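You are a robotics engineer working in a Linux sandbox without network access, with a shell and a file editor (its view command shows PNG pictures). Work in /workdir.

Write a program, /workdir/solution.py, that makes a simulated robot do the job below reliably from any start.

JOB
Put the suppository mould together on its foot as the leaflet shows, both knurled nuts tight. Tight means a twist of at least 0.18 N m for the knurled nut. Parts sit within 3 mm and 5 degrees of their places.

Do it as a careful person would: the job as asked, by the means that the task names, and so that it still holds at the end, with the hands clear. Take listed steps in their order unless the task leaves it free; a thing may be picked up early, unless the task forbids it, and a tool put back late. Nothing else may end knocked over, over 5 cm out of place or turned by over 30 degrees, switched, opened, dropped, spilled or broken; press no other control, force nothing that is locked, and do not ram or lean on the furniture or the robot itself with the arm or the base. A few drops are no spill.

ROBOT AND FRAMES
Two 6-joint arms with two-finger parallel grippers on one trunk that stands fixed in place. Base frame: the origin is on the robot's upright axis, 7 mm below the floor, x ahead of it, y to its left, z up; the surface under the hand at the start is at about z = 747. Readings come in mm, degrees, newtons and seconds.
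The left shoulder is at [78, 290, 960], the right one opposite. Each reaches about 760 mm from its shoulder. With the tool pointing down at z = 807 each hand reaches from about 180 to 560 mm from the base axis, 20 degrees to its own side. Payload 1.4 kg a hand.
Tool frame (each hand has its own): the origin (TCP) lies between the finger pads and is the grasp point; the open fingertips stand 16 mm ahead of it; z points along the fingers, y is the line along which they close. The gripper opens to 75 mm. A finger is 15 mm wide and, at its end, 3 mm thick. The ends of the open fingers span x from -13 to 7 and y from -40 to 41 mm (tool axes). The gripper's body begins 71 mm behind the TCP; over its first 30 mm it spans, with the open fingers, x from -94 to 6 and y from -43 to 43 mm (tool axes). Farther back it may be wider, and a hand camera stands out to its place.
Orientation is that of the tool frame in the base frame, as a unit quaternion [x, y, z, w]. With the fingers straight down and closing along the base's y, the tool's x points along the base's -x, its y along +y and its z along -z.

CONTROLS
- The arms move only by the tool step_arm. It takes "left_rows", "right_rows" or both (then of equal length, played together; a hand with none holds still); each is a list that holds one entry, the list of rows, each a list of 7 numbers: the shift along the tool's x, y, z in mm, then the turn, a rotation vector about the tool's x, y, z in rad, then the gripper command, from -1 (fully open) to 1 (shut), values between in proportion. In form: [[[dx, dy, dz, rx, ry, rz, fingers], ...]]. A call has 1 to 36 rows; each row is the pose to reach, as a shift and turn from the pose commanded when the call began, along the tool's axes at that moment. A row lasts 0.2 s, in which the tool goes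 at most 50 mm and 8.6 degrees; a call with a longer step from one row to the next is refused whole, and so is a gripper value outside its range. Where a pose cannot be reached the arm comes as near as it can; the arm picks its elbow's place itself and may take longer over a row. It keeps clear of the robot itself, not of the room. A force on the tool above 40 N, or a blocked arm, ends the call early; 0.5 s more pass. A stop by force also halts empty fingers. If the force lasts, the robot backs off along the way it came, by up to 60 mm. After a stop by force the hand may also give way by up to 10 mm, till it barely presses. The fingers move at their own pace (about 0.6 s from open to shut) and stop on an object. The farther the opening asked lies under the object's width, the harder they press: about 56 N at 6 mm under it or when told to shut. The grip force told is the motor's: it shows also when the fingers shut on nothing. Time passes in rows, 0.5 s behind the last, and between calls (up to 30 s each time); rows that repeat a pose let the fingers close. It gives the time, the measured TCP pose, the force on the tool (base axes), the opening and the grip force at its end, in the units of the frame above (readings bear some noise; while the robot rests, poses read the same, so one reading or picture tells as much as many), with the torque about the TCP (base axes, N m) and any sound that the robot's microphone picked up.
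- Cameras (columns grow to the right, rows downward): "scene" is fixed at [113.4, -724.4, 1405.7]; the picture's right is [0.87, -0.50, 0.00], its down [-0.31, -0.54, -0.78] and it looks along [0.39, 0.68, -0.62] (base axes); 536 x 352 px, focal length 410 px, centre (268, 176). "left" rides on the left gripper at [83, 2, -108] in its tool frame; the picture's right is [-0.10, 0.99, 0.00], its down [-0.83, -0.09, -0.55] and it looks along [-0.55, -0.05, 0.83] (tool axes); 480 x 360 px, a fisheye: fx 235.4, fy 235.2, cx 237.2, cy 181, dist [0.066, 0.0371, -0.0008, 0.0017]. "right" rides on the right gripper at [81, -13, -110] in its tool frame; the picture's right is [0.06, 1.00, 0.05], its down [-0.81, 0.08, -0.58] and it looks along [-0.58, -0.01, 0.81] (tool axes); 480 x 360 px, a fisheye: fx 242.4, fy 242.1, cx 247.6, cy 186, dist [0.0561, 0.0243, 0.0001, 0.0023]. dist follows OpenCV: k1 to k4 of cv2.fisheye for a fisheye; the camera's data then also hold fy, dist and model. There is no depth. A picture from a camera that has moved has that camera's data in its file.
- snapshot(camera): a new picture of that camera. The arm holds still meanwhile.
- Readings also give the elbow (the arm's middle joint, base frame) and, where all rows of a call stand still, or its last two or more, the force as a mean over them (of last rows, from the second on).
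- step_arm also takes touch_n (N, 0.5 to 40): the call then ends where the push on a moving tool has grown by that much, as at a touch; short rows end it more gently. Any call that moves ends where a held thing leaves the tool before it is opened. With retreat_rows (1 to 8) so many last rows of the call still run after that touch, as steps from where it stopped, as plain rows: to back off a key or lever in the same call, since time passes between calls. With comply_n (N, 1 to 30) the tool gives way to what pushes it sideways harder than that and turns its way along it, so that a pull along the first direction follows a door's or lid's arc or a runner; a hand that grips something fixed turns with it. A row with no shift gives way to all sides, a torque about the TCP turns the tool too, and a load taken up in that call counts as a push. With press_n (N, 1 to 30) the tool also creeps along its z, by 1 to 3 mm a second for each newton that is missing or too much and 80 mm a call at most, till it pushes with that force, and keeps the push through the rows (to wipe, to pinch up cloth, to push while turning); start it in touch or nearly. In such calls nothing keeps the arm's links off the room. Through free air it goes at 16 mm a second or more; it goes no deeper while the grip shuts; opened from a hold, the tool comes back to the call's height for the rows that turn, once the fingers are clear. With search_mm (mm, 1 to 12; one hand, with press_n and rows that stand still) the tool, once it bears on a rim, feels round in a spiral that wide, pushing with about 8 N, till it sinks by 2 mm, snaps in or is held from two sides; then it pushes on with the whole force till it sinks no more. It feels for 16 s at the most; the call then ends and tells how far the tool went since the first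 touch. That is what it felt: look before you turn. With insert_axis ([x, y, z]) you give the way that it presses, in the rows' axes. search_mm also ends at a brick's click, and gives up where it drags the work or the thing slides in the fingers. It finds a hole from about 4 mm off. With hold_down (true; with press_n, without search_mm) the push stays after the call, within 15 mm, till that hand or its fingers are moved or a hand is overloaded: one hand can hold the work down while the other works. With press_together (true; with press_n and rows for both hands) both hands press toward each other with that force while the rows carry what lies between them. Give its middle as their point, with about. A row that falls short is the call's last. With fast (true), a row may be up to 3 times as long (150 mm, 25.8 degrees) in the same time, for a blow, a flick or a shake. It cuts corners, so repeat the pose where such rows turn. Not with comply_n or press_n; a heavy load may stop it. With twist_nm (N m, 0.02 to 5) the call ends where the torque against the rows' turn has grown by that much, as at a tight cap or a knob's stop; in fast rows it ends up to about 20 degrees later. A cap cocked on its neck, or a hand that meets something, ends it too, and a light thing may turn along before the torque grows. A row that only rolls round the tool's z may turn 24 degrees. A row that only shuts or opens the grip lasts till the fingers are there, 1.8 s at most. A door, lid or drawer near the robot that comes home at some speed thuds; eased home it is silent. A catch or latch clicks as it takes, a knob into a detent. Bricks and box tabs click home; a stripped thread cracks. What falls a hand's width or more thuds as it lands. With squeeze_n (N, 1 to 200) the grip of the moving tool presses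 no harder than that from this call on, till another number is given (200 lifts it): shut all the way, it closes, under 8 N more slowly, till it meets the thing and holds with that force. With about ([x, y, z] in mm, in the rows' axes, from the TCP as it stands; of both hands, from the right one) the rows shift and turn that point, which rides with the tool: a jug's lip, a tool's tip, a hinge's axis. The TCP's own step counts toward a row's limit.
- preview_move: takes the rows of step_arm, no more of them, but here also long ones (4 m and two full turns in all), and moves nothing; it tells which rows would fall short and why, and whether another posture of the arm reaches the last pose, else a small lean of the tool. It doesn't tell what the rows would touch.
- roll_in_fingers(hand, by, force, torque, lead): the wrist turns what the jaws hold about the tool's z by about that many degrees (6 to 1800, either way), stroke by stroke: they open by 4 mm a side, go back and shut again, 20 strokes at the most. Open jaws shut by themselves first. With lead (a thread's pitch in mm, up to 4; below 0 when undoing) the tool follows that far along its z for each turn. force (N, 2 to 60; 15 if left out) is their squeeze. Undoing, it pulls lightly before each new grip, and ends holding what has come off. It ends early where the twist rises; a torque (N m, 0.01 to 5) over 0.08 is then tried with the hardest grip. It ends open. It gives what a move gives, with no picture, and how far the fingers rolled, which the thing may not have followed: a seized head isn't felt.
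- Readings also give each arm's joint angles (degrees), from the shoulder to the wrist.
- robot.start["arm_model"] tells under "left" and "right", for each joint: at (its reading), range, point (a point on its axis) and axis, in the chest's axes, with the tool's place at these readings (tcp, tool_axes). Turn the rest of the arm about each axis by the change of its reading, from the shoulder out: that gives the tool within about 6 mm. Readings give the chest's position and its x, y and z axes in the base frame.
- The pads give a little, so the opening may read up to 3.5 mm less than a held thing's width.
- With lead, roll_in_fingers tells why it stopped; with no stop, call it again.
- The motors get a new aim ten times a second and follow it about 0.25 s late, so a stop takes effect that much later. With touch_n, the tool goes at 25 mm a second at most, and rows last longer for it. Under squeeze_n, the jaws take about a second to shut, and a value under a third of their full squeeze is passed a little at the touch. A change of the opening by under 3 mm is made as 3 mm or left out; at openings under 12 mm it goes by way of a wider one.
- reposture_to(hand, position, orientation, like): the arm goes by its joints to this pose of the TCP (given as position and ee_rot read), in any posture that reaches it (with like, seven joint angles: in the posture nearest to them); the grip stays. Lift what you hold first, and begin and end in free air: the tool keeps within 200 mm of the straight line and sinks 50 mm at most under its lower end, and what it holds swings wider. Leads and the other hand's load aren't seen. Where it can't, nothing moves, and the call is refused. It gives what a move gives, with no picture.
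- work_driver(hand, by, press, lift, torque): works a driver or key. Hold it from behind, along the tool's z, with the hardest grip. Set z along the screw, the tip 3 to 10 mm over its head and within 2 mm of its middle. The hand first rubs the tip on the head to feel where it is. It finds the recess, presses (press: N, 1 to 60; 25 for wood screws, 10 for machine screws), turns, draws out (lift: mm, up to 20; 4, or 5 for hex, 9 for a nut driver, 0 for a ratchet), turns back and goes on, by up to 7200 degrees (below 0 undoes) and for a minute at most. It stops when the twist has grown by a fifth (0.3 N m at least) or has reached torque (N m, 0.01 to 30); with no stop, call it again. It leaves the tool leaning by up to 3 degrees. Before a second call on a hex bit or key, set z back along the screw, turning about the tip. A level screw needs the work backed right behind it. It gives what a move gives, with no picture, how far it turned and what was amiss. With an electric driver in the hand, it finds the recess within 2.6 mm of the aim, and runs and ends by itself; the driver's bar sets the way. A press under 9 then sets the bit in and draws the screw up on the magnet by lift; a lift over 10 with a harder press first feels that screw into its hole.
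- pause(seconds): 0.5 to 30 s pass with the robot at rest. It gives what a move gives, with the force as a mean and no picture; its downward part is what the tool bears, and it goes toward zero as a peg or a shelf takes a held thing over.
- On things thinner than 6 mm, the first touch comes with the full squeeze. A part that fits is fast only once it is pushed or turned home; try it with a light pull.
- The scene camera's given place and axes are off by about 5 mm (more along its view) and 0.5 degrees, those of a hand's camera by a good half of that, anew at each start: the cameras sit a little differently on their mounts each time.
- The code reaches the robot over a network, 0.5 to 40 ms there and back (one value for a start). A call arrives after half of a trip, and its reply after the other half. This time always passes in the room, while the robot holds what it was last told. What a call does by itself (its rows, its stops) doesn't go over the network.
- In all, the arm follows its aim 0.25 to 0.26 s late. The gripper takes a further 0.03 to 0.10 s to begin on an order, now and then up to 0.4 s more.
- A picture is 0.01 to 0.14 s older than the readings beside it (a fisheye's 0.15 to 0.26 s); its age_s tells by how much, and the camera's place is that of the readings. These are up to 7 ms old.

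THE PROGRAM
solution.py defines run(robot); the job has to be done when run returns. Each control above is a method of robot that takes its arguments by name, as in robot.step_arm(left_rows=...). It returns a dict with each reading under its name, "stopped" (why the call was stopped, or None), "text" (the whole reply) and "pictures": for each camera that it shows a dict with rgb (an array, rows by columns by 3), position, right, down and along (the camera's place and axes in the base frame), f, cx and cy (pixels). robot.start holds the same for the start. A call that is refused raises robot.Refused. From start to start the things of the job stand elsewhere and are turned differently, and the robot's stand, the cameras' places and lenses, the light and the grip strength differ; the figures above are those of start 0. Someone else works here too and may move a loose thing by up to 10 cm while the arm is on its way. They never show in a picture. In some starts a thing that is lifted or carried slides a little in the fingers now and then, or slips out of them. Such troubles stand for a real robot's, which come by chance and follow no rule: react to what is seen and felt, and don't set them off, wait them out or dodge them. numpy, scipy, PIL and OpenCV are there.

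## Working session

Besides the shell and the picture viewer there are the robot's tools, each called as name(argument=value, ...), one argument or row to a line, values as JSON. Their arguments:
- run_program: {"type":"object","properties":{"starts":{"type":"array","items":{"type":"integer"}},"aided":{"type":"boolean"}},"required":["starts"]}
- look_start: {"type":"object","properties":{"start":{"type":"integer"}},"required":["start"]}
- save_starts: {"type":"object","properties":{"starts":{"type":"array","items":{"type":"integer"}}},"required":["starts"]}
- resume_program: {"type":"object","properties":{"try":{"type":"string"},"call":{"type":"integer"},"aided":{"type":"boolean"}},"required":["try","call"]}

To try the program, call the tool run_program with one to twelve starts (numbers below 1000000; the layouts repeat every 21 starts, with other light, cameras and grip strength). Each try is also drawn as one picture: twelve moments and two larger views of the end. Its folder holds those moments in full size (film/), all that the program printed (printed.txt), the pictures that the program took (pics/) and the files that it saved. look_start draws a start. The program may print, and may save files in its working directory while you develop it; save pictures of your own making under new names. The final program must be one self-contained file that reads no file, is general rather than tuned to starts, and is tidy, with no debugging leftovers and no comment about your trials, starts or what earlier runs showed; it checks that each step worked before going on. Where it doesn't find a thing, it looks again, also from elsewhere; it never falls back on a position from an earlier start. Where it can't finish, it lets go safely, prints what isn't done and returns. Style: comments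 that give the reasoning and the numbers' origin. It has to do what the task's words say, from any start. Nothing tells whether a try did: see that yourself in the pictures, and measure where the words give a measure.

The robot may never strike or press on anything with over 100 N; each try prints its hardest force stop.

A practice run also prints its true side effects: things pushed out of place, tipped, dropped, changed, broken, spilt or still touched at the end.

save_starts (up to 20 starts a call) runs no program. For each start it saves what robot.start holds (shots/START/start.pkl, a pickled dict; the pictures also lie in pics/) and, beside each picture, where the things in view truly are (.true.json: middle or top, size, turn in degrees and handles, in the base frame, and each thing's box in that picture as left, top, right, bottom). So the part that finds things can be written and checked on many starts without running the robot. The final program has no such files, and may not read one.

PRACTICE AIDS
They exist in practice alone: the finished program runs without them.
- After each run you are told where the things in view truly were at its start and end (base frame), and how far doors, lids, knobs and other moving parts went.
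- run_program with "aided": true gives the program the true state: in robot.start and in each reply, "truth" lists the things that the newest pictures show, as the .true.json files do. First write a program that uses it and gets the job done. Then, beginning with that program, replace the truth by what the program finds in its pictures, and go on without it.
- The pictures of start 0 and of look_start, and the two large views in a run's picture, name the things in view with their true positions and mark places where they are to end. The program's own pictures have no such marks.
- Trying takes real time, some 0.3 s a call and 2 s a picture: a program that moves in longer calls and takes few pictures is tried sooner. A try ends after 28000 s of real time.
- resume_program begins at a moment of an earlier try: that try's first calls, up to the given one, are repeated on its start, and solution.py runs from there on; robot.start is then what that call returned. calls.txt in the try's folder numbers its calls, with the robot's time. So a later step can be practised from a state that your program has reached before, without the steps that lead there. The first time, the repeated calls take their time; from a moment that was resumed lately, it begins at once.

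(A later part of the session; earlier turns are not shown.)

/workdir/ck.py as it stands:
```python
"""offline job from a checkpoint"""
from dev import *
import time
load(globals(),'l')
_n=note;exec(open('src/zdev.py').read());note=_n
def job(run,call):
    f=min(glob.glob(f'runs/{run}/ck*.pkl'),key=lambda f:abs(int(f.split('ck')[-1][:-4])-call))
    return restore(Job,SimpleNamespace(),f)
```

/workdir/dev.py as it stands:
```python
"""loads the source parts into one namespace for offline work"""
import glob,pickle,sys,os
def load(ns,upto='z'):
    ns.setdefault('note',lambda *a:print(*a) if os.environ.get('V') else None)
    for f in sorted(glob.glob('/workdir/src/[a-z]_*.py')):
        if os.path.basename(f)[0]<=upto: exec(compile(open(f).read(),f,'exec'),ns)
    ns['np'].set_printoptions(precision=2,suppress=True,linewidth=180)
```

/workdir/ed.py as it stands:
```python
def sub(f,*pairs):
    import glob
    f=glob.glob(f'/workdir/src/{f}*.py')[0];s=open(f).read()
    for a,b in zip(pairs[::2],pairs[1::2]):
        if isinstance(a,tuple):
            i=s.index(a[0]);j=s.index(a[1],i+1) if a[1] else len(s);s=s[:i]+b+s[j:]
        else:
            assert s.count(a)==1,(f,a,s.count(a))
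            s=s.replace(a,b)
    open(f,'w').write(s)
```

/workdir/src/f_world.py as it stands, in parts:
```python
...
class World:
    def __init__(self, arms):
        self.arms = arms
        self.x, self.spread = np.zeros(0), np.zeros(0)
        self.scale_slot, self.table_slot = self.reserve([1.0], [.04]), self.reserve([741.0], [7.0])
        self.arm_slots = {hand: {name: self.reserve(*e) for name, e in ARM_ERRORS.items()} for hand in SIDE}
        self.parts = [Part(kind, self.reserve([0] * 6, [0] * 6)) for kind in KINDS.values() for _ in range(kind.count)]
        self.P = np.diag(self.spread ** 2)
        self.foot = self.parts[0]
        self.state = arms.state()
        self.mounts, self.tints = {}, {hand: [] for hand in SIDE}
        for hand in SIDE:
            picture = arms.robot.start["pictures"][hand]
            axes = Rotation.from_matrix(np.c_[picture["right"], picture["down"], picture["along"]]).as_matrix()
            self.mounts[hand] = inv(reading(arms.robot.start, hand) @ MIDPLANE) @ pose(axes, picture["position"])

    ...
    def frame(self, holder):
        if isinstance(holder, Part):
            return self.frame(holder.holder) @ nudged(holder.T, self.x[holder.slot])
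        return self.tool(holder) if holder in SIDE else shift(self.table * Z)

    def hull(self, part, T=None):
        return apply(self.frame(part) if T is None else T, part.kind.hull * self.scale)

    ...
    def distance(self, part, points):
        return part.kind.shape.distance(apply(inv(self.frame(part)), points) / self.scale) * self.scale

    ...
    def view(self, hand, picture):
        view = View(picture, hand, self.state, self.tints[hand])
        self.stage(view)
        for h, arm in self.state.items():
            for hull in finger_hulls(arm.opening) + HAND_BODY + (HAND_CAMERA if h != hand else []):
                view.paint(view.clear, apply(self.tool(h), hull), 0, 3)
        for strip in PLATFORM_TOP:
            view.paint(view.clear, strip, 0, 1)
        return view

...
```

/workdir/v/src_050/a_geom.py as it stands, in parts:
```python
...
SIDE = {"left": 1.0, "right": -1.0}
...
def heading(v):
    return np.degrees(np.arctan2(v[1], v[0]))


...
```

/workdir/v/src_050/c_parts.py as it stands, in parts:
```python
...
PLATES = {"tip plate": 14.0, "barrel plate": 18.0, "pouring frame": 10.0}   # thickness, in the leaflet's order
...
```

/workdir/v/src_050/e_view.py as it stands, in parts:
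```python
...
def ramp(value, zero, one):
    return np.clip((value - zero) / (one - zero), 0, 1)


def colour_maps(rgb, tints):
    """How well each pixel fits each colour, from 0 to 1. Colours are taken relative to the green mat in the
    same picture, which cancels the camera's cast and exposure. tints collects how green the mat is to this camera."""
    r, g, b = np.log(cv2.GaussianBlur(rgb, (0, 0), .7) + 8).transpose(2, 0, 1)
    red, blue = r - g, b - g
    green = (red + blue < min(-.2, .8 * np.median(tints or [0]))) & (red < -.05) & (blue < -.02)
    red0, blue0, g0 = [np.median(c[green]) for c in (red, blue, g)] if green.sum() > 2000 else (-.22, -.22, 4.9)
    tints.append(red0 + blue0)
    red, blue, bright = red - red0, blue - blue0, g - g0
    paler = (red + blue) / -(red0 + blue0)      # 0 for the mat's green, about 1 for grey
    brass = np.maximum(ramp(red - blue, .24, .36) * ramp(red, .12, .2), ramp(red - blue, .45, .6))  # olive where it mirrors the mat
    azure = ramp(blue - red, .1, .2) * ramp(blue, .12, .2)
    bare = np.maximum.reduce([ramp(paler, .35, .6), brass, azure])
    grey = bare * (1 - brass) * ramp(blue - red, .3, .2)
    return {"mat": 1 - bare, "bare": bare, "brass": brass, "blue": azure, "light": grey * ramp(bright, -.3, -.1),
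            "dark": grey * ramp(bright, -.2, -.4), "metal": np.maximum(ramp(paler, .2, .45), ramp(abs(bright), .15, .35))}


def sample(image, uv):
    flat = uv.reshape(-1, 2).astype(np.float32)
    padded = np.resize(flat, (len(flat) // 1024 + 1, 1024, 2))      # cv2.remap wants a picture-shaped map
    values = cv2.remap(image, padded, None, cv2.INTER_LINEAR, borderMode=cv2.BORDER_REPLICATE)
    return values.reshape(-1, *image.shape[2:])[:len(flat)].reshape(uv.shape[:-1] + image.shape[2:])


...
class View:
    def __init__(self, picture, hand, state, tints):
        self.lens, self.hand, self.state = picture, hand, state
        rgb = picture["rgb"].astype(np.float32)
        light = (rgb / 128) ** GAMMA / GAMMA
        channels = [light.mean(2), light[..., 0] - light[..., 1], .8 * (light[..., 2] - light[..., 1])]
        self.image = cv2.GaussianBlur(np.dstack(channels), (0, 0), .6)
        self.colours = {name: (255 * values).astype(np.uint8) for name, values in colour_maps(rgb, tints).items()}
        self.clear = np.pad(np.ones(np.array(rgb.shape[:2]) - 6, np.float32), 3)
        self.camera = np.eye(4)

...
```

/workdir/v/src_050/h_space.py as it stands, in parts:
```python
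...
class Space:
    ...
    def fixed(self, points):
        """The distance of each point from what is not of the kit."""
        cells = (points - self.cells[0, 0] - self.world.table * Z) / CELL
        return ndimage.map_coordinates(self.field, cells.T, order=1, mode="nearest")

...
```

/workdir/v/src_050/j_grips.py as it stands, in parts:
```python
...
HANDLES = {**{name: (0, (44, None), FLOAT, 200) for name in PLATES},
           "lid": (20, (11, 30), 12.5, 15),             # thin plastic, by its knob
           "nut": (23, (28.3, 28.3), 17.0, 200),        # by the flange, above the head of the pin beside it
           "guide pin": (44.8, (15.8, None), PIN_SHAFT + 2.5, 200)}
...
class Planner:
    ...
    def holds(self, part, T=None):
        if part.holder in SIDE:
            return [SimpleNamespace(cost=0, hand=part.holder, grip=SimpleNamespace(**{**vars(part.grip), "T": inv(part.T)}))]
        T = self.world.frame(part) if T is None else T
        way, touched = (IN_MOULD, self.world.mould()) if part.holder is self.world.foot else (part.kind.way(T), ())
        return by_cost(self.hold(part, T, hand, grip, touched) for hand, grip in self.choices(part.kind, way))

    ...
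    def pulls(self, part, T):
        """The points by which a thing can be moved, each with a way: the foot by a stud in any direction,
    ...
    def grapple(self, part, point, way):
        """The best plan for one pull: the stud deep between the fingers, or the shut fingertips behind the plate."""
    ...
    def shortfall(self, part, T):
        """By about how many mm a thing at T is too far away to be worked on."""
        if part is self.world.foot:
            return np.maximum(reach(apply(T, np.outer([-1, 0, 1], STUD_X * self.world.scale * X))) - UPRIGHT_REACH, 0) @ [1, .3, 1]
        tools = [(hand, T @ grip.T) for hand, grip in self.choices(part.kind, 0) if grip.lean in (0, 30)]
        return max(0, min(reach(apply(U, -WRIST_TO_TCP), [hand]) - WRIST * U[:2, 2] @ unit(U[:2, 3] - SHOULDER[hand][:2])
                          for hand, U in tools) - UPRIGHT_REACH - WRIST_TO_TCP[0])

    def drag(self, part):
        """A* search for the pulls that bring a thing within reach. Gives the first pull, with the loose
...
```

```bash
cd /workdir && cat src/j_grips.py
```

```text
# ----------------------------------------------------------------------------------------------
# Planning: which hand takes a part how, where it changes grips, and how far things are drawn near
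# ----------------------------------------------------------------------------------------------

FLOAT = 1.5                             # how far the fingertips stay above what a part lies on
# Per kind: the height of the point to hold, the widths along its y and x there (None: too wide),
# the height for the fingertips when it stands upright, and the squeeze.
HANDLES = {**{name: (0, (44, None), FLOAT, 200) for name in PLATES},
           "lid": (20, (11, 30), 12.5, 15),             # thin plastic, by its knob
           "nut": (23, (28.3, 28.3), 17.0, 200),        # by the flange, above the head of the pin beside it
           "guide pin": (44.8, (15.8, None), PIN_SHAFT + 2.5, 200)}
SHAFT_HANDLE = 14.0         # from its tip, where a pin is taken whose head is hemmed in
RIM_HANDLE = 9.4            # an overturned lid is moved by its long sides,
KNOB_HANDLE = 17.5          # and set up by the ends of its knob, reaching in under the raised edge
IN_MOULD = -1               # in place of the number of a way of lying
UPRIGHT_REACH = 450.0       # from a shoulder: the hand can point straight down there at any turn of the wrist
LEANING_REACH = 715.0
PULL = 40.0                 # the length of one pull, after which the thing is looked at again


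@functools.cache
def grips(kind, way, scale):
    """The ways to take a part that lies in that way, or stands in the mould; T is the tool's pose in the part's frame.
    A lean gives reach: up to 41 degrees before the camera is at the table, 30 the other way before the body is."""
    height, widths, lowest, squeeze = HANDLES[kind.name]
    lying = np.eye(4) if way == IN_MOULD else pose(kind.ways[way][:3, :3], kind.ways[way][:3, 3] * scale)
    turns = range(0, 360, 20 if kind.period(lying) == 1 else 90 if widths[1] else 180)
    askew = (kind.period(lying) == 360) * {"nut": 22, "guide pin": 35}.get(kind.name, 0)   # on their sides they are also held aslant
    handles = [(height, widths, skew, abs(skew) / 12) for skew in {0, -askew, askew}]
    if kind.name == "guide pin" and askew:
        handles += [(SHAFT_HANDLE, (7.5, None), skew, 3 + abs(skew) / 12) for skew in (0, -25, 25)]
    found, overturned = [], kind.name == "lid" and way > 0
    for turn, (height, widths, skew, cost), lean in itertools.product(turns, handles, (0, 10, 20, 30, 36, 41, -15, -30)):
        if height == SHAFT_HANDLE and (turn, lean) == (0, -30):       # the fingers' backs would meet on the head
            continue
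        under = overturned and turn % 180 > 0
        if under and (turn, lean) != (270, -30):
            continue
        if overturned:
            height, widths = KNOB_HANDLE if under else RIM_HANDLE, (np.ptp(kind.hull @ lying[1, :3]), widths[1])
        R = rz(turn + skew) @ ry(-lean) @ DOWN
        # Leaning back, the fingers stand on their heels, and it is there that they reach lowest.
        p = apply(lying, height * scale * Z) - R @ (PAD + bool(askew) * min(lean, 0) / 9 * X)
        p[2] = (lowest * scale if lying[2, 2] > .9 else FLOAT) + max(lean / 60, -lean / 25) - (finger_points(0) @ R[2]).min()
        p[2] -= FLOAT * (height == SHAFT_HANDLE)
        found.append(SimpleNamespace(T=inv(lying) @ pose(R, p), way=way, lean=lean, skew=skew, squeeze=squeeze, cost=cost,
                                     width=scale * widths[1 if widths[1] and turn % 180 else 0], under=under))
    return found


def suits(kind, grip):
    """Whether a part can be fitted from this grip. A nut is turned by the wrist, so it has to be on its axis.
    A pin is held with its tip towards the camera, and as nearly along the fingers as it can be picked up."""
    if kind.name == "nut":
        return angle_between(grip.T[:3, 2], -Z) < 5
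    return kind.name != "guide pin" or not grip.cost and grip.T[2, 0] < .1 and angle_between(grip.T[:3, 2], -Z) < 60


def tumbles(kind, way):
    """By how many quarter turns a way of lying is off the usual one."""
    return round(angle(inv(kind.ways[0]) @ kind.ways[way]) / 90)


def stances(kind, grip, scale):
    """The ways in which a part can be put down from a grip, each with its pose over the table's origin. Leaning
    the hand over from one side to the other turns it by nearly a quarter, and it tips the rest by itself:
    a nut comes back onto its hub from 25 degrees, a lid from 80. A nut also lets the hand lean farther."""
    leans, slack = {"nut": ((-42, 50), 15), "lid": ((-30, 36), 65), "guide pin": ((-30, 41), 30)}.get(kind.name, ((-30, 41), 15))
    now = max(grip.way, 0)
    for way, lying in enumerate(kind.ways):
        if way != now and tumbles(kind, way) >= tumbles(kind, now):
            continue
        for spin in np.array([90, -90]) - heading(grip.T[:3, 1]) if kind.round and way != now else [0]:
            tool = lying @ pose(rz(spin)) @ grip.T
            lean = heading(-tool[2, 2::-2])
            excess = lean - np.clip(lean, *leans)
            if abs(excess) < slack and abs(tool[2, 1]) < .2:
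                R = (tool @ pose(ry(excess)) @ inv(grip.T))[:3, :3]
                yield way, pose(R, -scale * np.r_[(R @ kind.middle)[:2], (kind.hull @ R[2]).min()])


def reach(points, hands=SIDE):
    """The distance from the nearest of these shoulders."""
    return np.min([norm(np.asarray(points)[..., :2] - SHOULDER[hand][:2]) for hand in hands], 0)


def by_cost(plans):
    return sorted((plan for plan in plans if plan and plan.cost < np.inf), key=lambda plan: plan.cost)


def cheapest(plans):
    return next(iter(by_cost(plans)), None)


def longest_stroke(holds):
    """Of holds all round a nut, anticlockwise, the one from which the hand can turn it farthest."""
    costs = np.array([hold.cost for hold in holds])
    for i, hold in enumerate(holds):
        onward = list(itertools.takewhile(np.isfinite, np.roll(costs[::-1], i + 1)))
        hold.span = 360 / len(holds) * (len(onward) - 1)
        hold.cost = np.mean(onward) + 400 / hold.span if hold.span >= 100 else np.inf
    return cheapest(holds)


def dragged(kind, T, point, way):
    """The poses that a thing on the mat goes through when a point of it is moved by way. Friction acts at about
    0.7 of a plate's half-length, and farther out under the foot, which stands on its corners."""
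    spread, poses = (.85 if kind.name == "foot" else .7) * kind.hull[:, 0].max(), []
    for _ in range(4):
        r = T[:3, :3] @ point * [1, 1, 0]
        turn = (r[0] * way[1] - r[1] * way[0]) / 4 / (spread ** 2 + r @ r)
        T = shift(way / 4) @ turned_about(rz(np.degrees(turn)), T[:3, 3] + r) @ T
        poses.append(T)
    return poses


class Planner:
    def __init__(self, world, space):
        self.world, self.space = world, space
        self.chance, self.whim = np.random.default_rng(0), 0.0      # after a mishap other plans get their turn

    def choices(self, kind, way):
        return itertools.product(SIDE, grips(kind, way, round(self.world.scale, 2)))

    def hold(self, part, T, hand, grip, touched=(), rise=45):
        """The plan to have the hand round a part that is at T, opened less wide where room is short."""
        aloft = not touched and self.world.hull(part, T)[:, 2].min() > self.world.table + 8    # what it lies on is not in the way
        for spare, doubt in ((18, 0), (9, 1)):
            cost = self.space.strain(hand, shift(3 * aloft * Z) @ T @ grip.T, grip.width + spare, touched, [part], rise) + doubt
            if cost < np.inf:
                break
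        cost += abs(grip.lean) / 60 + grip.cost + self.whim * self.chance.random()
        return SimpleNamespace(cost=cost, hand=hand, grip=grip, opening=grip.width + spare, T=T)

    def holds(self, part, T=None):
        if part.holder in SIDE:
            return [SimpleNamespace(cost=0, hand=part.holder, grip=SimpleNamespace(**{**vars(part.grip), "T": inv(part.T)}))]
        T = self.world.frame(part) if T is None else T
        way, touched = (IN_MOULD, self.world.mould()) if part.holder is self.world.foot else (part.kind.way(T), ())
        return by_cost(self.hold(part, T, hand, grip, touched) for hand, grip in self.choices(part.kind, way))

    def fittings(self, part, place, choices=None):
        """For each grip from which a part can be brought to its place on the foot, the best plan for that."""
        world, found = self.world, []
        rise = max(35.0, (STUD_TOP - place[2]) * world.scale + 25)
        seats = [world.frame(world.foot) @ pose(rz(turn), place * world.scale)
                 for turn in range(0, 360, 20 if part.kind.round else 180)]
        for hand, grip in choices or self.choices(part.kind, 0):
            if suits(part.kind, grip):
                holds = [self.hold(part, T, hand, grip, world.mould(), rise) for T in seats]
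                found.append(longest_stroke(holds) if part.name == "nut" else cheapest(holds))
        return by_cost(found)

    def carry(self, part, T, puts):
        """The best plan to take a part at T for one of these puts."""
        takes = [self.hold(part, T, put.hand, put.grip) for put in puts] if part.kind.way(T) == 0 else []
        return cheapest(SimpleNamespace(cost=take.cost + put.cost, take=take, put=put) for take, put in zip(takes, puts))

    def onward(self, part, way, T, fittings):
        """The best plan to go on from a part that is put down at T: to fit it, or to set it up."""
        kind, T = part.kind, self.world.resting(part.kind, T, way)
        if way == 0:
            return self.carry(part, T, fittings[:8])
        return cheapest(self.hold(part, T, hand, grip) for hand, grip in self.choices(kind, way)
                        if any(other != way for other, _ in stances(kind, grip, self.world.scale)))

    def relay(self, part, fittings, keep_off=()):
        """The plan to take a part and put it down elsewhere, as nearly in its usual way as can be."""
        moves = [(take, *stance) for take in self.holds(part) for stance in stances(part.kind, take.grip, self.world.scale)]
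        for off in range(3):
            best = [move for hand in SIDE for move in
                    [m for m in moves if m[0].hand == hand and tumbles(part.kind, m[1]) == off][:5]]
            if best and (plan := self.deposit(part, best, fittings, keep_off)):
                return plan
        return None

    def deposit(self, part, moves, fittings, keep_off):
        """The best of these moves to a free place from which the work can go on, or failing that to one within easy reach."""
        world = self.world
        spots = np.mgrid[220:560:20, -700:700:20, 0:1].reshape(3, -1).T + world.table * Z
        crowd = np.vstack([world.hull(p)[::3] for p in world.parts if p.holder and p is not part] + list(keep_off))
        free = np.minimum(norm(spots[:, None, :2] - crowd[:, :2]).min(1), self.space.fixed(spots))
        takes = [take for take, _, _ in moves]
        unease = sum(abs(reach(spots, {plan.hand for plan in plans}) - 380) / 100 for plans in (takes, fittings or takes))
        unease += 2 * ramp(free, 80, 25) + norm(spots - world.middle(part)) / 1000 + 100 * (free < 25)
        unease += 2 * ramp(self.space.fixed(spots), 150, 60)     # what is moved from there can still be taken
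        best = None
        for tried in range(40):
            spot = spots[unease.argmin()]
            unease[norm(spots - spot) < 35] = np.inf
            for turn in range(0, 360, 30):
                puts = [self.hold(part, pose(rz(turn), spot) @ stance, take.hand, take.grip) for take, _, stance in moves]
                plan = cheapest(SimpleNamespace(cost=take.cost + put.cost, take=take, put=put, way=way)
                                for (take, way, _), put in zip(moves, puts))
                if not plan:
                    continue
                hull = world.hull(part, plan.put.T)
                room = min([self.space.room(hull, [part])] + [norm(hull[:, None, :2] - off[:, :2]).min() for off in keep_off])
                if room > 14:
                    onward = fittings and self.onward(part, plan.way, plan.put.T, fittings)
                    plan.cost += 2 * ramp(room, 30, 14) + ramp(self.space.fixed(hull).min(), 110, 30)
                    plan.cost += onward.cost if onward else 10 * bool(fittings) + tried / 10
                    best = cheapest([best, plan])
            if best and best.cost < best.take.cost + 1 + tried / 5:
                break
        return best

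    def hindrance(self, plans, part=None):
        """A loose part, other than this one, without which plans() would find something."""
        for other in self.world.parts:
            if other.holder == "table" and other.name in HANDLES and other is not part:
                other.holder = None
                freed = plans()
                other.holder = "table"
                if freed and self.holds(other):
                    return other
        return None

    def shut_in(self):
        """A small part that can be taken now, but hardly once the plates are on the foot."""
        world = self.world
        plates = [(plate, plate.holder, plate.T) for name in PLATES for plate in world.named(name)]
        loose = [part for part in world.parts if part.holder == "table" and part.name in HANDLES.keys() - PLATES.keys()]
        for (plate, _, _), z in zip(plates, PLATE_LEVELS):
            plate.holder, plate.T = world.foot, shift(z * world.scale * Z)
        later = [min((hold.cost for hold in self.holds(part)), default=np.inf) for part in loose]
        for plate, holder, T in plates:
            plate.holder, plate.T = holder, T
        return next((part for part, cost in zip(loose, later)
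                     if cost > 2 and any(hold.cost < cost - .5 for hold in self.holds(part))), None)

    # ---- dragging ----------------------------------------------------------------------------

    def pulls(self, part, T):
        """The points by which a thing can be moved, each with a way: the foot by a stud in any direction,
        a plate by pushing square on a long side."""
        scale = self.world.scale
        if part is self.world.foot:
            return [(scale * np.array([x, 0, 40]), PULL * rz(turn)[:, 0]) for x in (-STUD_X, STUD_X) for turn in range(0, 360, 30)]
        return [(scale * np.array([x, 22 * side, PLATES[part.name]]), -PULL * side * T[:3, 1])
                for x in (-75, -40, 0, 40, 75) for side in (-1, 1)]

    def grapple(self, part, point, way):
        """The best plan for one pull: the stud deep between the fingers, or the shut fingertips behind the plate."""
        world, plans = self.world, []
        at = apply(world.frame(part), point)
        for hand, lean, turn in itertools.product(SIDE, (0, 15, 28, 36, 42, 47, 52), (0, -15, 15, -30, 30, -50, 50, -85, 85)):
            if reach(at, [hand]) > LEANING_REACH:
                continue
            outward = rz(180 if at[0] < PLATFORM[0] + 70 else heading(at - SHOULDER[hand]))    # or in under the platform's edge
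            if part is world.foot:
                R, opening, run_up = outward @ rz(turn) @ ry(-lean) @ DOWN, 26, 0
                T = pose(R, at + 4 * R[:, 0])
            else:
                R, opening, run_up = outward @ ry(-lean) @ DOWN @ rz(turn), 0, 3
                T = pose(R, at - R @ FINGERTIP - 6 * Z - run_up * unit(way))
                while run_up < 40 and world.distance(part, apply(T, finger_points(0))).min() < 2.5:
                    T, run_up = shift(-unit(way)) @ T, run_up + 1
            cost = self.space.strain(hand, T, opening, [part]) + lean / 60 + run_up / 20 + self.whim * self.chance.random()
            if cost < np.inf and run_up < 40:
                cost += self.space.strain(hand, shift(way + run_up * unit(way)) @ T, opening, gone=[part])
                plans.append(SimpleNamespace(cost=cost, hand=hand, T=inv(world.frame(part)) @ T, opening=opening,
                                             point=point, way=way, run_up=run_up))
        return cheapest(plans)

    def nudge(self, part):
        """The best plan to push a part that offers no grip: away from the foot, and to where there is more room."""
        world, hull, plans = self.world, self.world.hull(part), []
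        for turn in range(0, 360, 30):
            along = rz(turn)[:, 0]
            now, soon, then = (self.space.room(hull + t * PULL * along, [part], 100) for t in (0, .3, 1))
            rear = hull[hull @ along < (hull @ along).min() + 10].mean(0)
            rear[2] = max(rear[2], world.table + 4) + 6
            if min(soon, then) > now - 1.5 and (plan := self.grapple(part, apply(inv(world.frame(part)), rear), PULL * along)):
                plan.cost -= (then - now) / 10 + 2 * along @ unit(world.middle(part) - world.middle(world.foot)) * (now < 10)
                plans.append(plan)
        return cheapest(plans)

    def shortfall(self, part, T):
        """By about how many mm a thing at T is too far away to be worked on."""
        if part is self.world.foot:
            return np.maximum(reach(apply(T, np.outer([-1, 0, 1], STUD_X * self.world.scale * X))) - UPRIGHT_REACH, 0) @ [1, .3, 1]
        tools = [(hand, T @ grip.T) for hand, grip in self.choices(part.kind, 0) if grip.lean in (0, 30)]
        return max(0, min(reach(apply(U, -WRIST_TO_TCP), [hand]) - WRIST * U[:2, 2] @ unit(U[:2, 3] - SHOULDER[hand][:2])
                          for hand, U in tools) - UPRIGHT_REACH - WRIST_TO_TCP[0])

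    def drag(self, part):
        """A* search for the pulls that bring a thing within reach. Gives the first pull, with the loose
        parts that have to be moved out of the way and the ground that all the pulls will sweep. A pull may
        end a centimetre off, so what must not be moved is given a wide berth where there is room."""
        world = self.world
        others = [p for p in world.parts if p.holder == "table" and p is not part]
        hulls = [world.hull(p) for p in others]
        crowd, firsts = np.vstack(hulls), np.cumsum([0] + [len(hull) for hull in hulls[:-1]])
        half = part.kind.hull.max(0)[:2] * world.scale
        movable = functools.cache(lambda p: p.name in HANDLES and bool(self.holds(p)))
        staying = [p.name == "pin block" for p in others]

        def gaps(T):
            out = abs(apply(inv(T), crowd)[:, :2]) - half
            return np.minimum.reduceat(norm(np.maximum(out, 0)) + np.minimum(out.max(1), 0), firsts)

        start, count, done = world.frame(part), itertools.count(), set()
        least, least_fixed = np.clip(gaps(start) - 1, 5, 14), min(self.space.fixed(world.hull(part)).min() - 1, 14)
        queue, best, short = [(0, next(count), 0, [start], None, frozenset())], None, 40
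        if part is world.foot:
            short = np.clip(self.shortfall(part, start) - 15, 1, short)
        while queue and len(done) < (60 * short if best else 2500):     # the longer it takes, the less will do
            _, _, cost, poses, first, cleared = heapq.heappop(queue)
            T = poses[-1]
            key = (*np.round(T[:2, 3] / 12), round(heading(T[:3, 0]) / 7))
            if key in done:
                continue
            done.add(key)
            if first and self.shortfall(part, T) < short and (part is world.foot or self.holds(part, T)):
                best, short = first, self.shortfall(part, T)
                best.cleared, best.swept = cleared, np.vstack([world.hull(part, U)[::3] for U in poses])
            under_way = np.minimum(least, gaps(T) - 1) - 3 * ramp(gaps(T), 5, 14)
            for point, way in self.pulls(part, T):
                if reach(apply(T, point)) > LEANING_REACH:
                    continue
                sweep = dragged(part.kind, T, point, way)
                U, passing = sweep[-1], np.array([gaps(U) for U in sweep])
                hit = {p for p, near in zip(others, (passing[-1] < least) | (passing.min(0) < under_way)) if near} - cleared
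                pull = all(map(movable, hit)) and (first or self.grapple(part, point, way))
                if pull and self.space.fixed(world.hull(part, U)).min() > least_fixed:
                    total = cost + 1 + len(hit) + (0 if first else pull.cost / 5) + 2 * ramp(passing.min(0), 28, 8) ** 2 @ staying
                    ahead = self.shortfall(part, U) / (1.2 * PULL) + (part is world.foot) * ramp(angle(inv(start) @ U), 25, 45)
                    heapq.heappush(queue, (total + ahead, next(count), total, poses + [U], pull, cleared | hit))
        return best
```

```bash
cd /workdir && export OMP_NUM_THREADS=1 OPENBLAS_NUM_THREADS=1 && python3 - <<'E'
from ed import sub
sub('e_view', ('def colour_maps','def sample'), '''class Palette:
    """The colours as one camera sees them. Its cast shows on the gripper's grey body, and its exposure on the green mat."""

    def __init__(self):
        self.casts, self.mats = [], []

    def maps(self, rgb):
        """How well each pixel fits each colour, from 0 to 1."""
        r, g, b = np.log(cv2.GaussianBlur(rgb, (0, 0), .7) + 8).transpose(2, 0, 1)
        tint = np.stack([r - g, b - g])
        self.casts.append(np.median(tint[:, -35:-5, 200:280], (1, 2)))      # the body fills the middle of the bottom rows
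        red, blue = tint - np.median(self.casts, 0)[:, None, None]
        usual = np.median(self.mats or [[-.14, -.06, 4.95]], 0)             # at first, the palest that a mat may be
        green = (red + blue < .8 * (usual[0] + usual[1])) & (red < -.05) & (blue < .03)
        mat = [np.median(c[green]) for c in (red, blue, g)] if green.sum() > 2000 else usual
        self.mats.append(mat)
        red, blue, bright = red - mat[0], blue - mat[1], g - mat[2]
        paler = (red + blue) / -(mat[0] + mat[1])       # 0 for the mat's green, 1 for grey
        brass = ramp(red - blue, .24, .36) * ramp(red, .12, .2)
        brass = np.maximum(brass, ramp(red - blue, .45, .6))                # olive where it mirrors the mat
        azure = ramp(blue - red, .1, .2) * ramp(blue, .12, .2)
        bare = np.maximum.reduce([ramp(paler, .35, .6), brass, azure])
        grey = bare * (1 - brass) * ramp(blue - red, .3, .2)
        return {"mat": 1 - bare, "bare": bare, "brass": brass, "blue": azure, "light": grey * ramp(bright, -.3, -.1),
                "dark": grey * ramp(bright, -.2, -.4), "metal": np.maximum(ramp(paler, .2, .45), ramp(abs(bright), .15, .35))}


''', 'def __init__(self, picture, hand, state, tints):','def __init__(self, picture, hand, state, palette):','colour_maps(rgb, tints).items()','palette.maps(rgb).items()')
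s=open('src/f_world.py').read()
s=s.replace('self.mounts, self.tints = {}, {hand: [] for hand in SIDE}','self.mounts, self.palettes = {}, {hand: Palette() for hand in SIDE}').replace('self.tints[hand]','self.palettes[hand]')
open('src/f_world.py','w').write(s)
E
cat > t45.py <<'E'
from dev import *
load(globals(),'f')
fs=sorted(glob.glob('shots/*/pics/000_[lr]*t.png'));rows=[]
for f in fs:
    P=Palette();rgb=cv2.imread(f)[...,::-1].astype(np.float32);P.maps(rgb);m=P.maps(rgb);rows.append((f,np.array(P.mats[-1]),P.casts[-1],m))
pick=[max(rows,key=k) for k in (lambda r:r[1][0]+r[1][1],lambda r:-r[1][0]-r[1][1],lambda r:r[1][0]-r[1][1],lambda r:r[1][1]-r[1][0],lambda r:r[2].sum(),lambda r:-r[2].sum())]
ims=[]
for f,mat,cast,m in pick:
    print(f,mat,cast)
    col=sum(m[k][...,None]*np.array(c) for k,c in (('mat',(0,120,0)),('brass',(0,220,255)),('blue',(255,80,0)),('light',(255,255,255)),('dark',(90,0,90))))
    ims.append(cv2.resize(np.hstack([cv2.imread(f)[::-1,::-1],np.clip(col,0,255).astype(np.uint8)[::-1,::-1]]),None,fx=.7,fy=.7,interpolation=cv2.INTER_AREA))
cv2.imwrite('v/m.png',np.vstack([np.hstack(ims[i:i+2]) for i in (0,2,4)]))
E
python3 t45.py
```

```text
shots/19/pics/000_left.png [-0.16 -0.07  4.83] [-0.01  0.04]
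shots/9/pics/000_left.png [-0.3  -0.31  5.  ] [0. 0.]
shots/7/pics/000_right.png [-0.28 -0.32  4.7 ] [0.02 0.03]
shots/202/pics/000_right.png [-0.27 -0.08  5.02] [-0.01  0.01]
shots/97/pics/000_right.png [-0.22 -0.12  5.  ] [0.08 0.11]
shots/2/pics/000_right.png [-0.25 -0.2   5.  ] [-0.02 -0.13]
```

View /workdir/v/m.png

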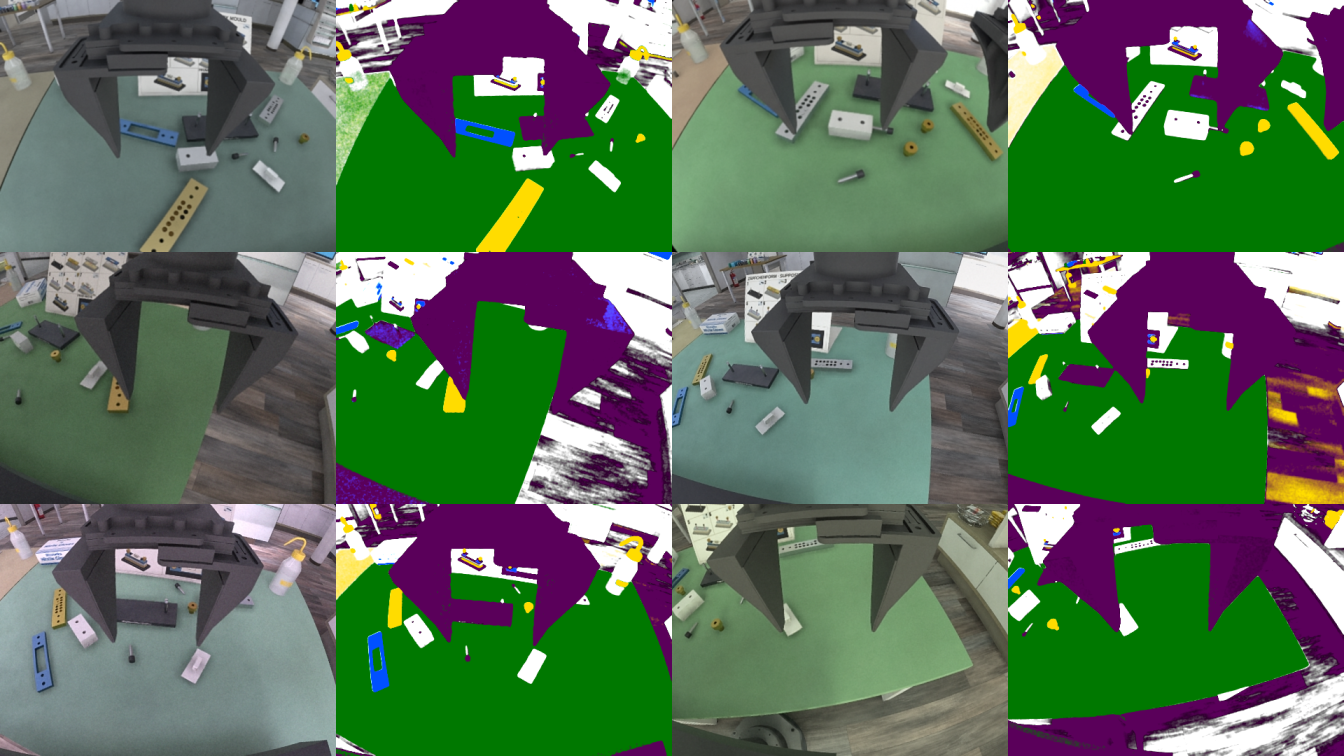

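```bash
cd /workdir && export OMP_NUM_THREADS=1 OPENBLAS_NUM_THREADS=1 && python3 - <<'E'
from ed import sub
sub('e_view', ('        red, blue, bright = red - mat[0]','        return {"mat"'), '''        warm = red - blue
        red, blue, bright = red - mat[0], blue - mat[1], g - mat[2]
        paler = (red + blue) / -(mat[0] + mat[1])       # 0 for the mat's green, 1 for grey
        brass = np.maximum(ramp(warm, .17, .29) * ramp(red, .12, .2), ramp(warm, .38, .53))    # olive where it mirrors the mat
        azure = ramp(warm, -.17, -.27) * ramp(blue, .12, .2)
        bare = np.maximum.reduce([ramp(paler, .35, .6), brass, azure])
        grey = bare * (1 - brass) * ramp(warm, -.37, -.27)
''')
E
python3 t45.py; (python3 off.py 0 1 2 3 4 5 6 7 8 9 10 > v/off_a.txt 2>&1 &) ; python3 off.py 11 12 13 14 15 16 17 18 19 20 > v/off_b.txt 2>&1; sleep 25; cat v/off_a.txt v/off_b.txt | cut -c1-150
```

```text
shots/19/pics/000_left.png [-0.16 -0.07  4.83] [-0.01  0.04]
shots/9/pics/000_left.png [-0.3  -0.31  5.  ] [0. 0.]
shots/7/pics/000_right.png [-0.28 -0.32  4.7 ] [0.02 0.03]
shots/202/pics/000_right.png [-0.27 -0.08  5.02] [-0.01  0.01]
shots/97/pics/000_right.png [-0.22 -0.12  5.  ] [0.08 0.11]
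shots/2/pics/000_right.png [-0.25 -0.2   5.  ] [-0.02 -0.13]
0 24s scale +0.004 z +0.8 off [-7.21 -5.13] rms 1.5 seen 76 missed 
1 26s scale +0.003 z -0.7 off [-0.12 -2.87] rms 1.4 seen 75 missed 
2 25s scale +0.003 z +1.2 off [-3.09 -2.63] rms 1.4 seen 78 missed 
3 23s scale +0.002 z +1.3 off [-2.08 -0.11] rms 0.9 seen 83 missed 
4 26s scale +0.004 z +1.2 off [-1.05 -3.31] rms 1.2 seen 80 missed 
5 27s scale +0.002 z +2.9 off [4.34 1.95] rms 0.7 seen 80 missed 
6 24s scale +0.003 z -2.0 off [ 0.23 -0.8 ] rms 0.7 seen 79 missed 
7 27s scale +0.004 z +1.6 off [-3.09 -1.24] rms 1.0 seen 75 missed 
8 26s scale +0.002 z +0.5 off [8.21 0.91] rms 0.8 seen 84 missed 
9 26s scale +0.004 z +2.6 off [ 5.36 -2.01] rms 0.6 seen 80 missed 
11 27s scale +0.004 z +1.2 off [-3.11 -3.26] rms 1.6 seen 75 missed 
12 27s scale -0.001 z +0.6 off [-6.26  1.9 ] rms 0.7 seen 79 missed 
13 26s scale +0.004 z +1.9 off [-4.95  0.78] rms 0.7 seen 76 missed 
14 23s scale +0.003 z +1.8 off [-6.2   2.32] rms 1.0 seen 76 missed 
15 27s scale +0.005 z -2.4 off [-0.81 -6.37] rms 2.0 seen 72 missed 
16 24s scale +0.005 z +2.0 off [ 0.46 -0.71] rms 0.5 seen 83 missed 
17 23s scale +0.004 z -1.3 off [-2.97 -6.87] rms 2.4 seen 71 missed 
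18 25s scale +0.005 z -0.4 off [-3.95 -0.06] rms 1.0 seen 79 missed 
19 24s scale +0.001 z +1.4 off [5.92 1.09] rms 0.7 seen 75 missed 
20 25s scale +0.003 z +0.8 off [ 2.39 -1.13] rms 0.6 seen 80 missed 
```

View /workdir/v/m.png

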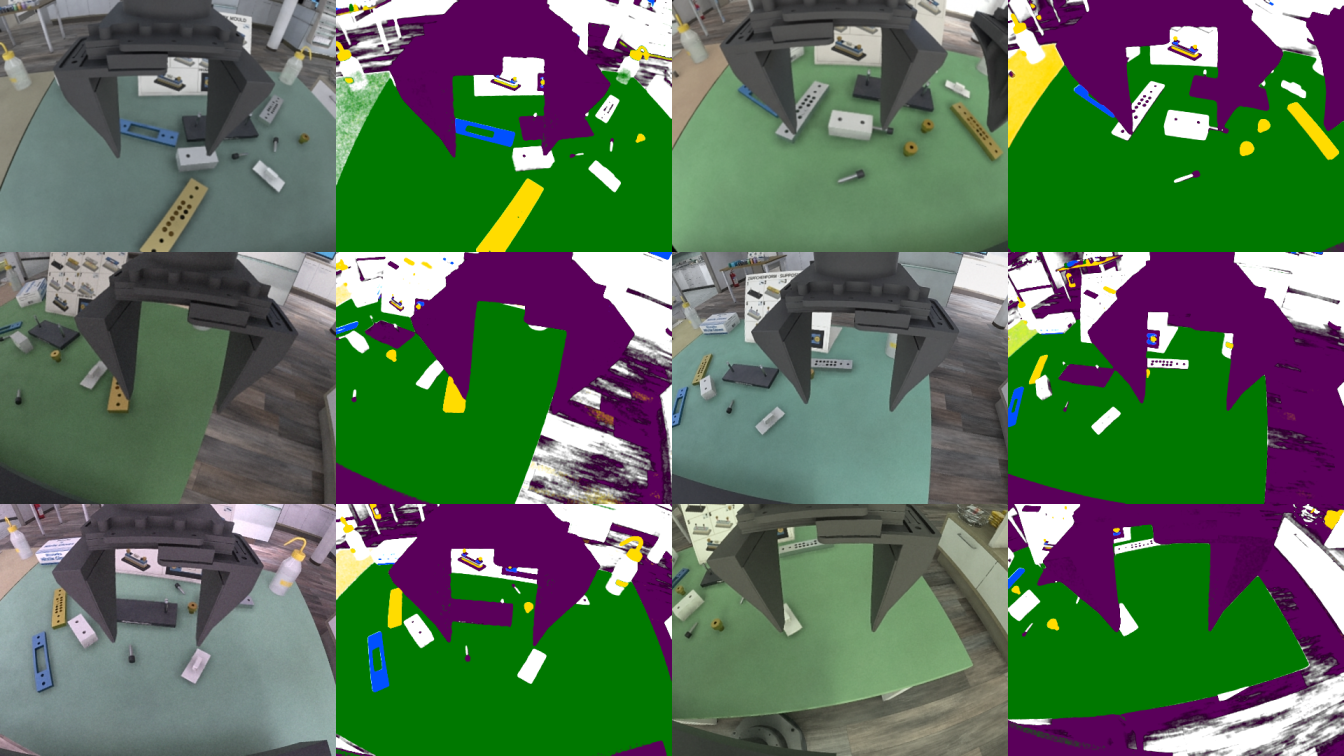

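```bash
cd /workdir && export OMP_NUM_THREADS=1 OPENBLAS_NUM_THREADS=1 && tail -1 v/off_a.txt | cut -c1-120; cat t40.py; awk '$1>=180 && $1<=310' runs/050_start98/notes.txt | grep -v settle | cut -c1-170
```

```text
10 25s scale +0.001 z +1.8 off [-4.82  3.63] rms 1.1 seen 78 missed 
import os;os.environ['N']='3'
from dry2 import *
def draw(J,extra=[]):
    w=J.world;im=cv2.resize((255-np.minimum(J.space.heights*2,150)).astype(np.uint8),None,fx=10,fy=10,interpolation=0);im=np.dstack([im]*3)
    for p in w.parts:
        if p.holder: cv2.polylines(im,[cv2.convexHull((w.hull(p)[:,1::-1]+[905,5]).astype(np.int32))],True,(0,0,255) if p.name=='pin block' else (255,0,0) if p.name in PLATES else (0,0,0),2)
    for e in extra:
        for u in e: cv2.circle(im,tuple((u[1::-1]+[905,5]).astype(int)),2,(0,160,0),-1)
    return cv2.resize(im[150:850,300:1500][::-1,::-1],None,fx=.5,fy=.5,interpolation=cv2.INTER_AREA)
if __name__=='__main__':
    st,seed=map(int,sys.argv[1:3])
    a=draw(Dry(st,seed))
    def ex(s,p): s.setbacks+=30;raise Mishap('no way')
    Dry.explore=ex
    J=dry(st,seed);print(LOG);cv2.imwrite('v/m.png',np.hstack([a,draw(J)]))
    pickle.dump([(getattr(p.holder,'name',p.holder),p.T) for p in J.world.parts],open('v/stuck.pkl','wb'))
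180   look r foot:0.86/0.7/0.9
185   haul [-5.25  5.34 -1.  ] [-8.49  3.25 -0.  ]
186   haul [-6.1   5.66 -1.  ] [-16.69   7.13  -0.  ]
187   haul [-7.6   6.37 -1.  ] [-16.04   6.55   0.  ]
188   haul [-9.1   7.03 -1.  ] [-6.75  2.3   0.  ]
189   haul [-9.77  7.26 -1.  ] [-4.02  1.4   0.  ]
193   look r foot:0.88/0.9/1.0
193   moved [-30.62  18.6    0.  ] surprise [2.68 0.27 0.64]
193 [575] CHECKPOINT tip plate
193 pull right tip plate [  0.   -23.02  14.65] [-39.99   0.77   0.02] lean 36.02 14
194 MISHAP the right arm stopped: stopped in row 17 (right hand): the held thing left the tool; the commanded pose is now the measured one
194 [582] CHECKPOINT tip plate
198   look r !foot:0.00/0.1/0.0
198 pull right tip plate [  0.   -23.03  14.65] [-39.99   0.77   0.02] lean 36.02 14
201   look r tip :0.99/0.9/2.9
203   look r tip :0.99/0.7/1.9
207   haul [-3.    0.06 -2.5 ] [ 2.62 -0.66  0.  ]
208   haul [-2.74 -0.01 -2.5 ] [ 0.84 -0.85  0.  ]
209   haul [-2.65 -0.09 -2.5 ] [ 0.14 -0.76  0.  ]
210   haul [-2.64 -0.17 -2.5 ] [-0.16 -1.12  0.  ]
214   look r tip :0.98/0.8/2.0
214   moved [-39.83   1.9    0.02] surprise [-5.15  0.44  0.83]
214 [625] CHECKPOINT tip plate
214 pull right tip plate [  0.   -23.03  14.66] [-40.    -0.01  -0.  ] lean 28.00 11
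216   look r tip :1.00/0.9/1.2
218   look r tip :1.00/0.7/1.2
222   haul [-3.  -0.  -2.5] [ 1.64 -0.28  0.  ]
223   haul [-2.84 -0.03 -2.5 ] [ 1.7  -0.83  0.  ]
224   haul [-2.67 -0.11 -2.5 ] [ 0.68 -1.11  0.  ]
225   haul [-2.6  -0.22 -2.5 ] [ 2.92 -0.56  0.  ]
229   look r tip :1.00/0.8/2.1 lid:0.83/0.5/2.0
229   moved [-42.92   0.55  -0.  ] surprise [-6.26  2.7  -0.79]
229 [663] CHECKPOINT tip plate
229 pick right tip plate 20 0 way 0
231   jolted tip plate 0.57 1.00 [ 9.31 -4.87  2.94 -0.34 -0.41 -0.25]
231   jolted lid 0.42 0.87 [ 7.38 -3.2  -0.16 -0.   -0.06  0.01]
231   look r tip :1.00/0.8/3.7 lid:0.87/1.0/1.6
231 MISHAP the right arm does not reach
231 [670] CHECKPOINT tip plate
232   look r tip :1.00/0.8/0.7 lid:0.88/1.0/0.2
232 pull right tip plate [ 78.53 -23.04  14.66] [-40.     0.45  -0.  ] lean 15.00 9
234   jolted lid 0.45 0.83 [-4.55  1.88  0.07  0.01 -0.   -0.26]
234   look r 
236   look r !foot:0.07/0.1/0.0 tip :1.00/0.5/1.1
239   haul [-3.    0.03 -2.5 ] [ 8.06 -1.63  0.  ]
240   haul [-2.19 -0.13 -2.5 ] [ 5.87 -1.22  0.  ]
241   haul [-1.61 -0.25 -2.5 ] [ 2.83 -0.64  0.  ]
242   haul [-1.32 -0.32 -2.5 ] [3.69 0.01 0.  ]
246   look r !foot:0.02/0.3/0.3
246   moved [-43.69   0.44  -0.  ] surprise [-4.65  0.48 -0.45]
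246 [707] CHECKPOINT tip plate
246 pick right tip plate 10 0 way 0
248   look r tip :1.00/0.9/1.6 lid:0.98/1.0/2.1
253   look r tip :1.00/0.9/1.4 lid:0.95/1.0/0.9
257   shut 45.50 46.20
258   look r tip :1.00/0.7/0.9 lid:0.97/1.0/1.4
258   in hand [0.12 0.14 1.25] [-0.33 -0.1   0.05]
260   look r tip :1.00/0.7/0.5 lid:0.84/0.9/1.7
260 fit tip plate
263   jolted tip plate 0.09 0.99 [ 0.09  0.23 -4.89  1.56 -0.12 -0.21]
263   look r tip :0.99/0.7/1.3
265   look r tip :0.98/0.7/0.3 nut:0.96/0.4/1.6
267   look r tip :0.99/0.7/0.3
267 MISHAP the mould is not where it was
267 [768] CHECKPOINT tip plate
269   look r tip :0.99/0.7/0.3
269 seek foot [ 448.27 -130.8     0.04]
273   look l nut:0.92/1.0/2.8
273   sighting (np.float64(0.91), array([ 492.05, -141.43,  738.  ]), 0, 268)
273 fit tip plate
277   jolted tip plate 0.08 1.00 [ 0.23  0.69 -6.08  1.4  -0.24 -0.06]
277   look r tip :1.00/0.8/1.5
279   look r tip :0.99/0.8/0.3 !nut:0.91/0.2/1.0
282   look r tip :1.00/0.8/0.1
283   lower [-1.05 -0.45 -3.45] [-0.22  0.31  0.12] [-0.3, 0.6, -3.4] 3.40
284   lower [-1.3  -0.34 -6.71] [-0.04  0.62  0.05] [-0.4, 0.5, -2.0] 3.40
285   look r foot:1.00/0.3/0.7 tip :0.99/0.7/1.0 nut:0.97/0.8/0.4
285   engage 0 [0. 0.] [ -0.76   0.77 -10.35] 0.51
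286   lower [-0.44 -0.7  14.65] [-0.29 -0.42 -0.15] [-1.4, -0.2, 4.3] 3.37
286   caught 25.79 14.65
287   lower [ 1.09 -0.71  1.76] [-0.19 -0.19 -0.06] [-1.3, -0.3, -3.6] 3.38
288   look r foot:1.00/0.3/0.8 tip :1.00/0.7/0.8 nut:0.96/0.8/0.4
289   lower [ 1.37 -1.02 13.9 ] [-0.18 -0.75 -0.03] [-0.1, -0.3, 2.5] 3.35
290   lower [-0.32 -0.94 15.88] [-0.39 -0.49 -0.12] [-1.7, -0.3, 5.2] 3.37
290   caught 23.69 15.88
291   lower [ 0.36 -0.18  0.29] [-0.19 -0.2  -0.04] [1.3, 0.9, -2.3] 3.39
292   look r foot:1.00/0.3/1.1 tip :0.98/0.7/1.1 nut:0.97/0.8/0.5
293   lower [-2.55  1.19 -8.97] [0.22 0.87 0.22] [0.1, -0.3, -3.6] 3.38
294   lower [-0.78 -0.18 -0.71] [0.11 0.21 0.  ] [-0.3, -1.0, -2.1] 3.34
298   look r foot:0.99/0.7/1.0 tip :0.99/0.7/1.2 nut:0.98/0.7/0.9
298   seated [-0.35  0.49 -0.38] True
298 [887] CHECKPOINT barrel plate
300   look r tip :1.00/0.8/1.7
302   look r tip :1.00/0.6/1.7
305   look r tip :0.98/0.8/1.8
305 MISHAP there is no way to get at the foot
305 [906] CHECKPOINT barrel plate
308   look r tip :0.99/0.8/1.3
310   look r tip :1.00/0.8/0.9
```

```bash
cd /workdir && export OMP_NUM_THREADS=1 OPENBLAS_NUM_THREADS=1 && cat > t46.py <<'E'
from ck import *
def draw(J,extra=[]):
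    w=J.world;im=cv2.resize((255-np.minimum(J.space.heights*2,150)).astype(np.uint8),None,fx=10,fy=10,interpolation=0);im=np.dstack([im]*3)
    for p in w.parts:
        if p.holder: cv2.polylines(im,[cv2.convexHull((w.hull(p)[:,1::-1]+[905,5]).astype(np.int32))],True,(0,0,255) if p.name=='pin block' else (255,0,0) if p.name in PLATES else (0,0,0),2)
    return cv2.resize(im[150:850,300:1500][::-1,::-1],None,fx=.55,fy=.55,interpolation=cv2.INTER_AREA)
if __name__=='__main__':
    J=job('050_start98',298);w=J.world;P=J.planner;T=w.frame(w.foot)
    print(P.shortfall(w.foot,T),T[:3,3],heading(T[:3,0]),J.space.fixed(w.hull(w.foot)).min())
    for point,way in P.pulls(w.foot,T):
        g=P.grapple(w.foot,point,way);print(point.round(),way.round(),g and (g.hand,round(g.cost,1)),end='; ')
    print([(p.name,round(w.distance(w.foot,w.hull(p)).min()),len(P.holds(p)) if p.name in HANDLES else '') for p in w.parts if p.holder=='table'])
    t=time.time();print(P.drag(w.foot),time.time()-t)
    cv2.imwrite('v/m.png',np.hstack([draw(job('050_start98',246)),draw(J)]))
E
python3 t46.py
```

```text
61.36264787026557 [ 491.82 -141.39  738.04] 77.88655622869766 96.02898862366125
[-82.   0.  42.] [40.  0.  0.] None; [-82.   0.  42.] [35. 20.  0.] None; [-82.   0.  42.] [20. 35.  0.] None; [-82.   0.  42.] [ 0. 40.  0.] None; [-82.   0.  42.] [-20.  35.   0.] None; [-82.   0.  42.] [-35.  20.   0.] None; [-82.   0.  42.] [-40.   0.   0.] None; [-82.   0.  42.] [-35. -20.   0.] None; [-82.   0.  42.] [-20. -35.   0.] None; [-82.   0.  42.] [ -0. -40.   0.] None; [-82.   0.  42.] [ 20. -35.   0.] None; [-82.   0.  42.] [ 35. -20.   0.] None; [82.  0. 42.] [40.  0.  0.] None; [82.  0. 42.] [35. 20.  0.] None; [82.  0. 42.] [20. 35.  0.] None; [82.  0. 42.] [ 0. 40.  0.] None; [82.  0. 42.]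 [-20.  35.   0.] None; [82.  0. 42.] [-35.  20.   0.] None; [82.  0. 42.] [-40.   0.   0.] None; [82.  0. 42.] [-35. -20.   0.] None; [82.  0. 42.] [-20. -35.   0.] None; [82.  0. 42.] [ -0. -40.   0.] None; [82.  0. 42.] [ 20. -35.   0.] None; [82.  0. 42.] [ 35. -20.   0.] None; [('foot', 0, ''), ('barrel plate', 243, 4), ('pouring frame', 320, 6), ('pin block', 86, ''), ('lid', 49, 15), ('nut', 37, 94), ('nut', 202, 84), ('guide pin', 171, 69), ('guide pin', 298, 53)]
None 1.8677701950073242
```

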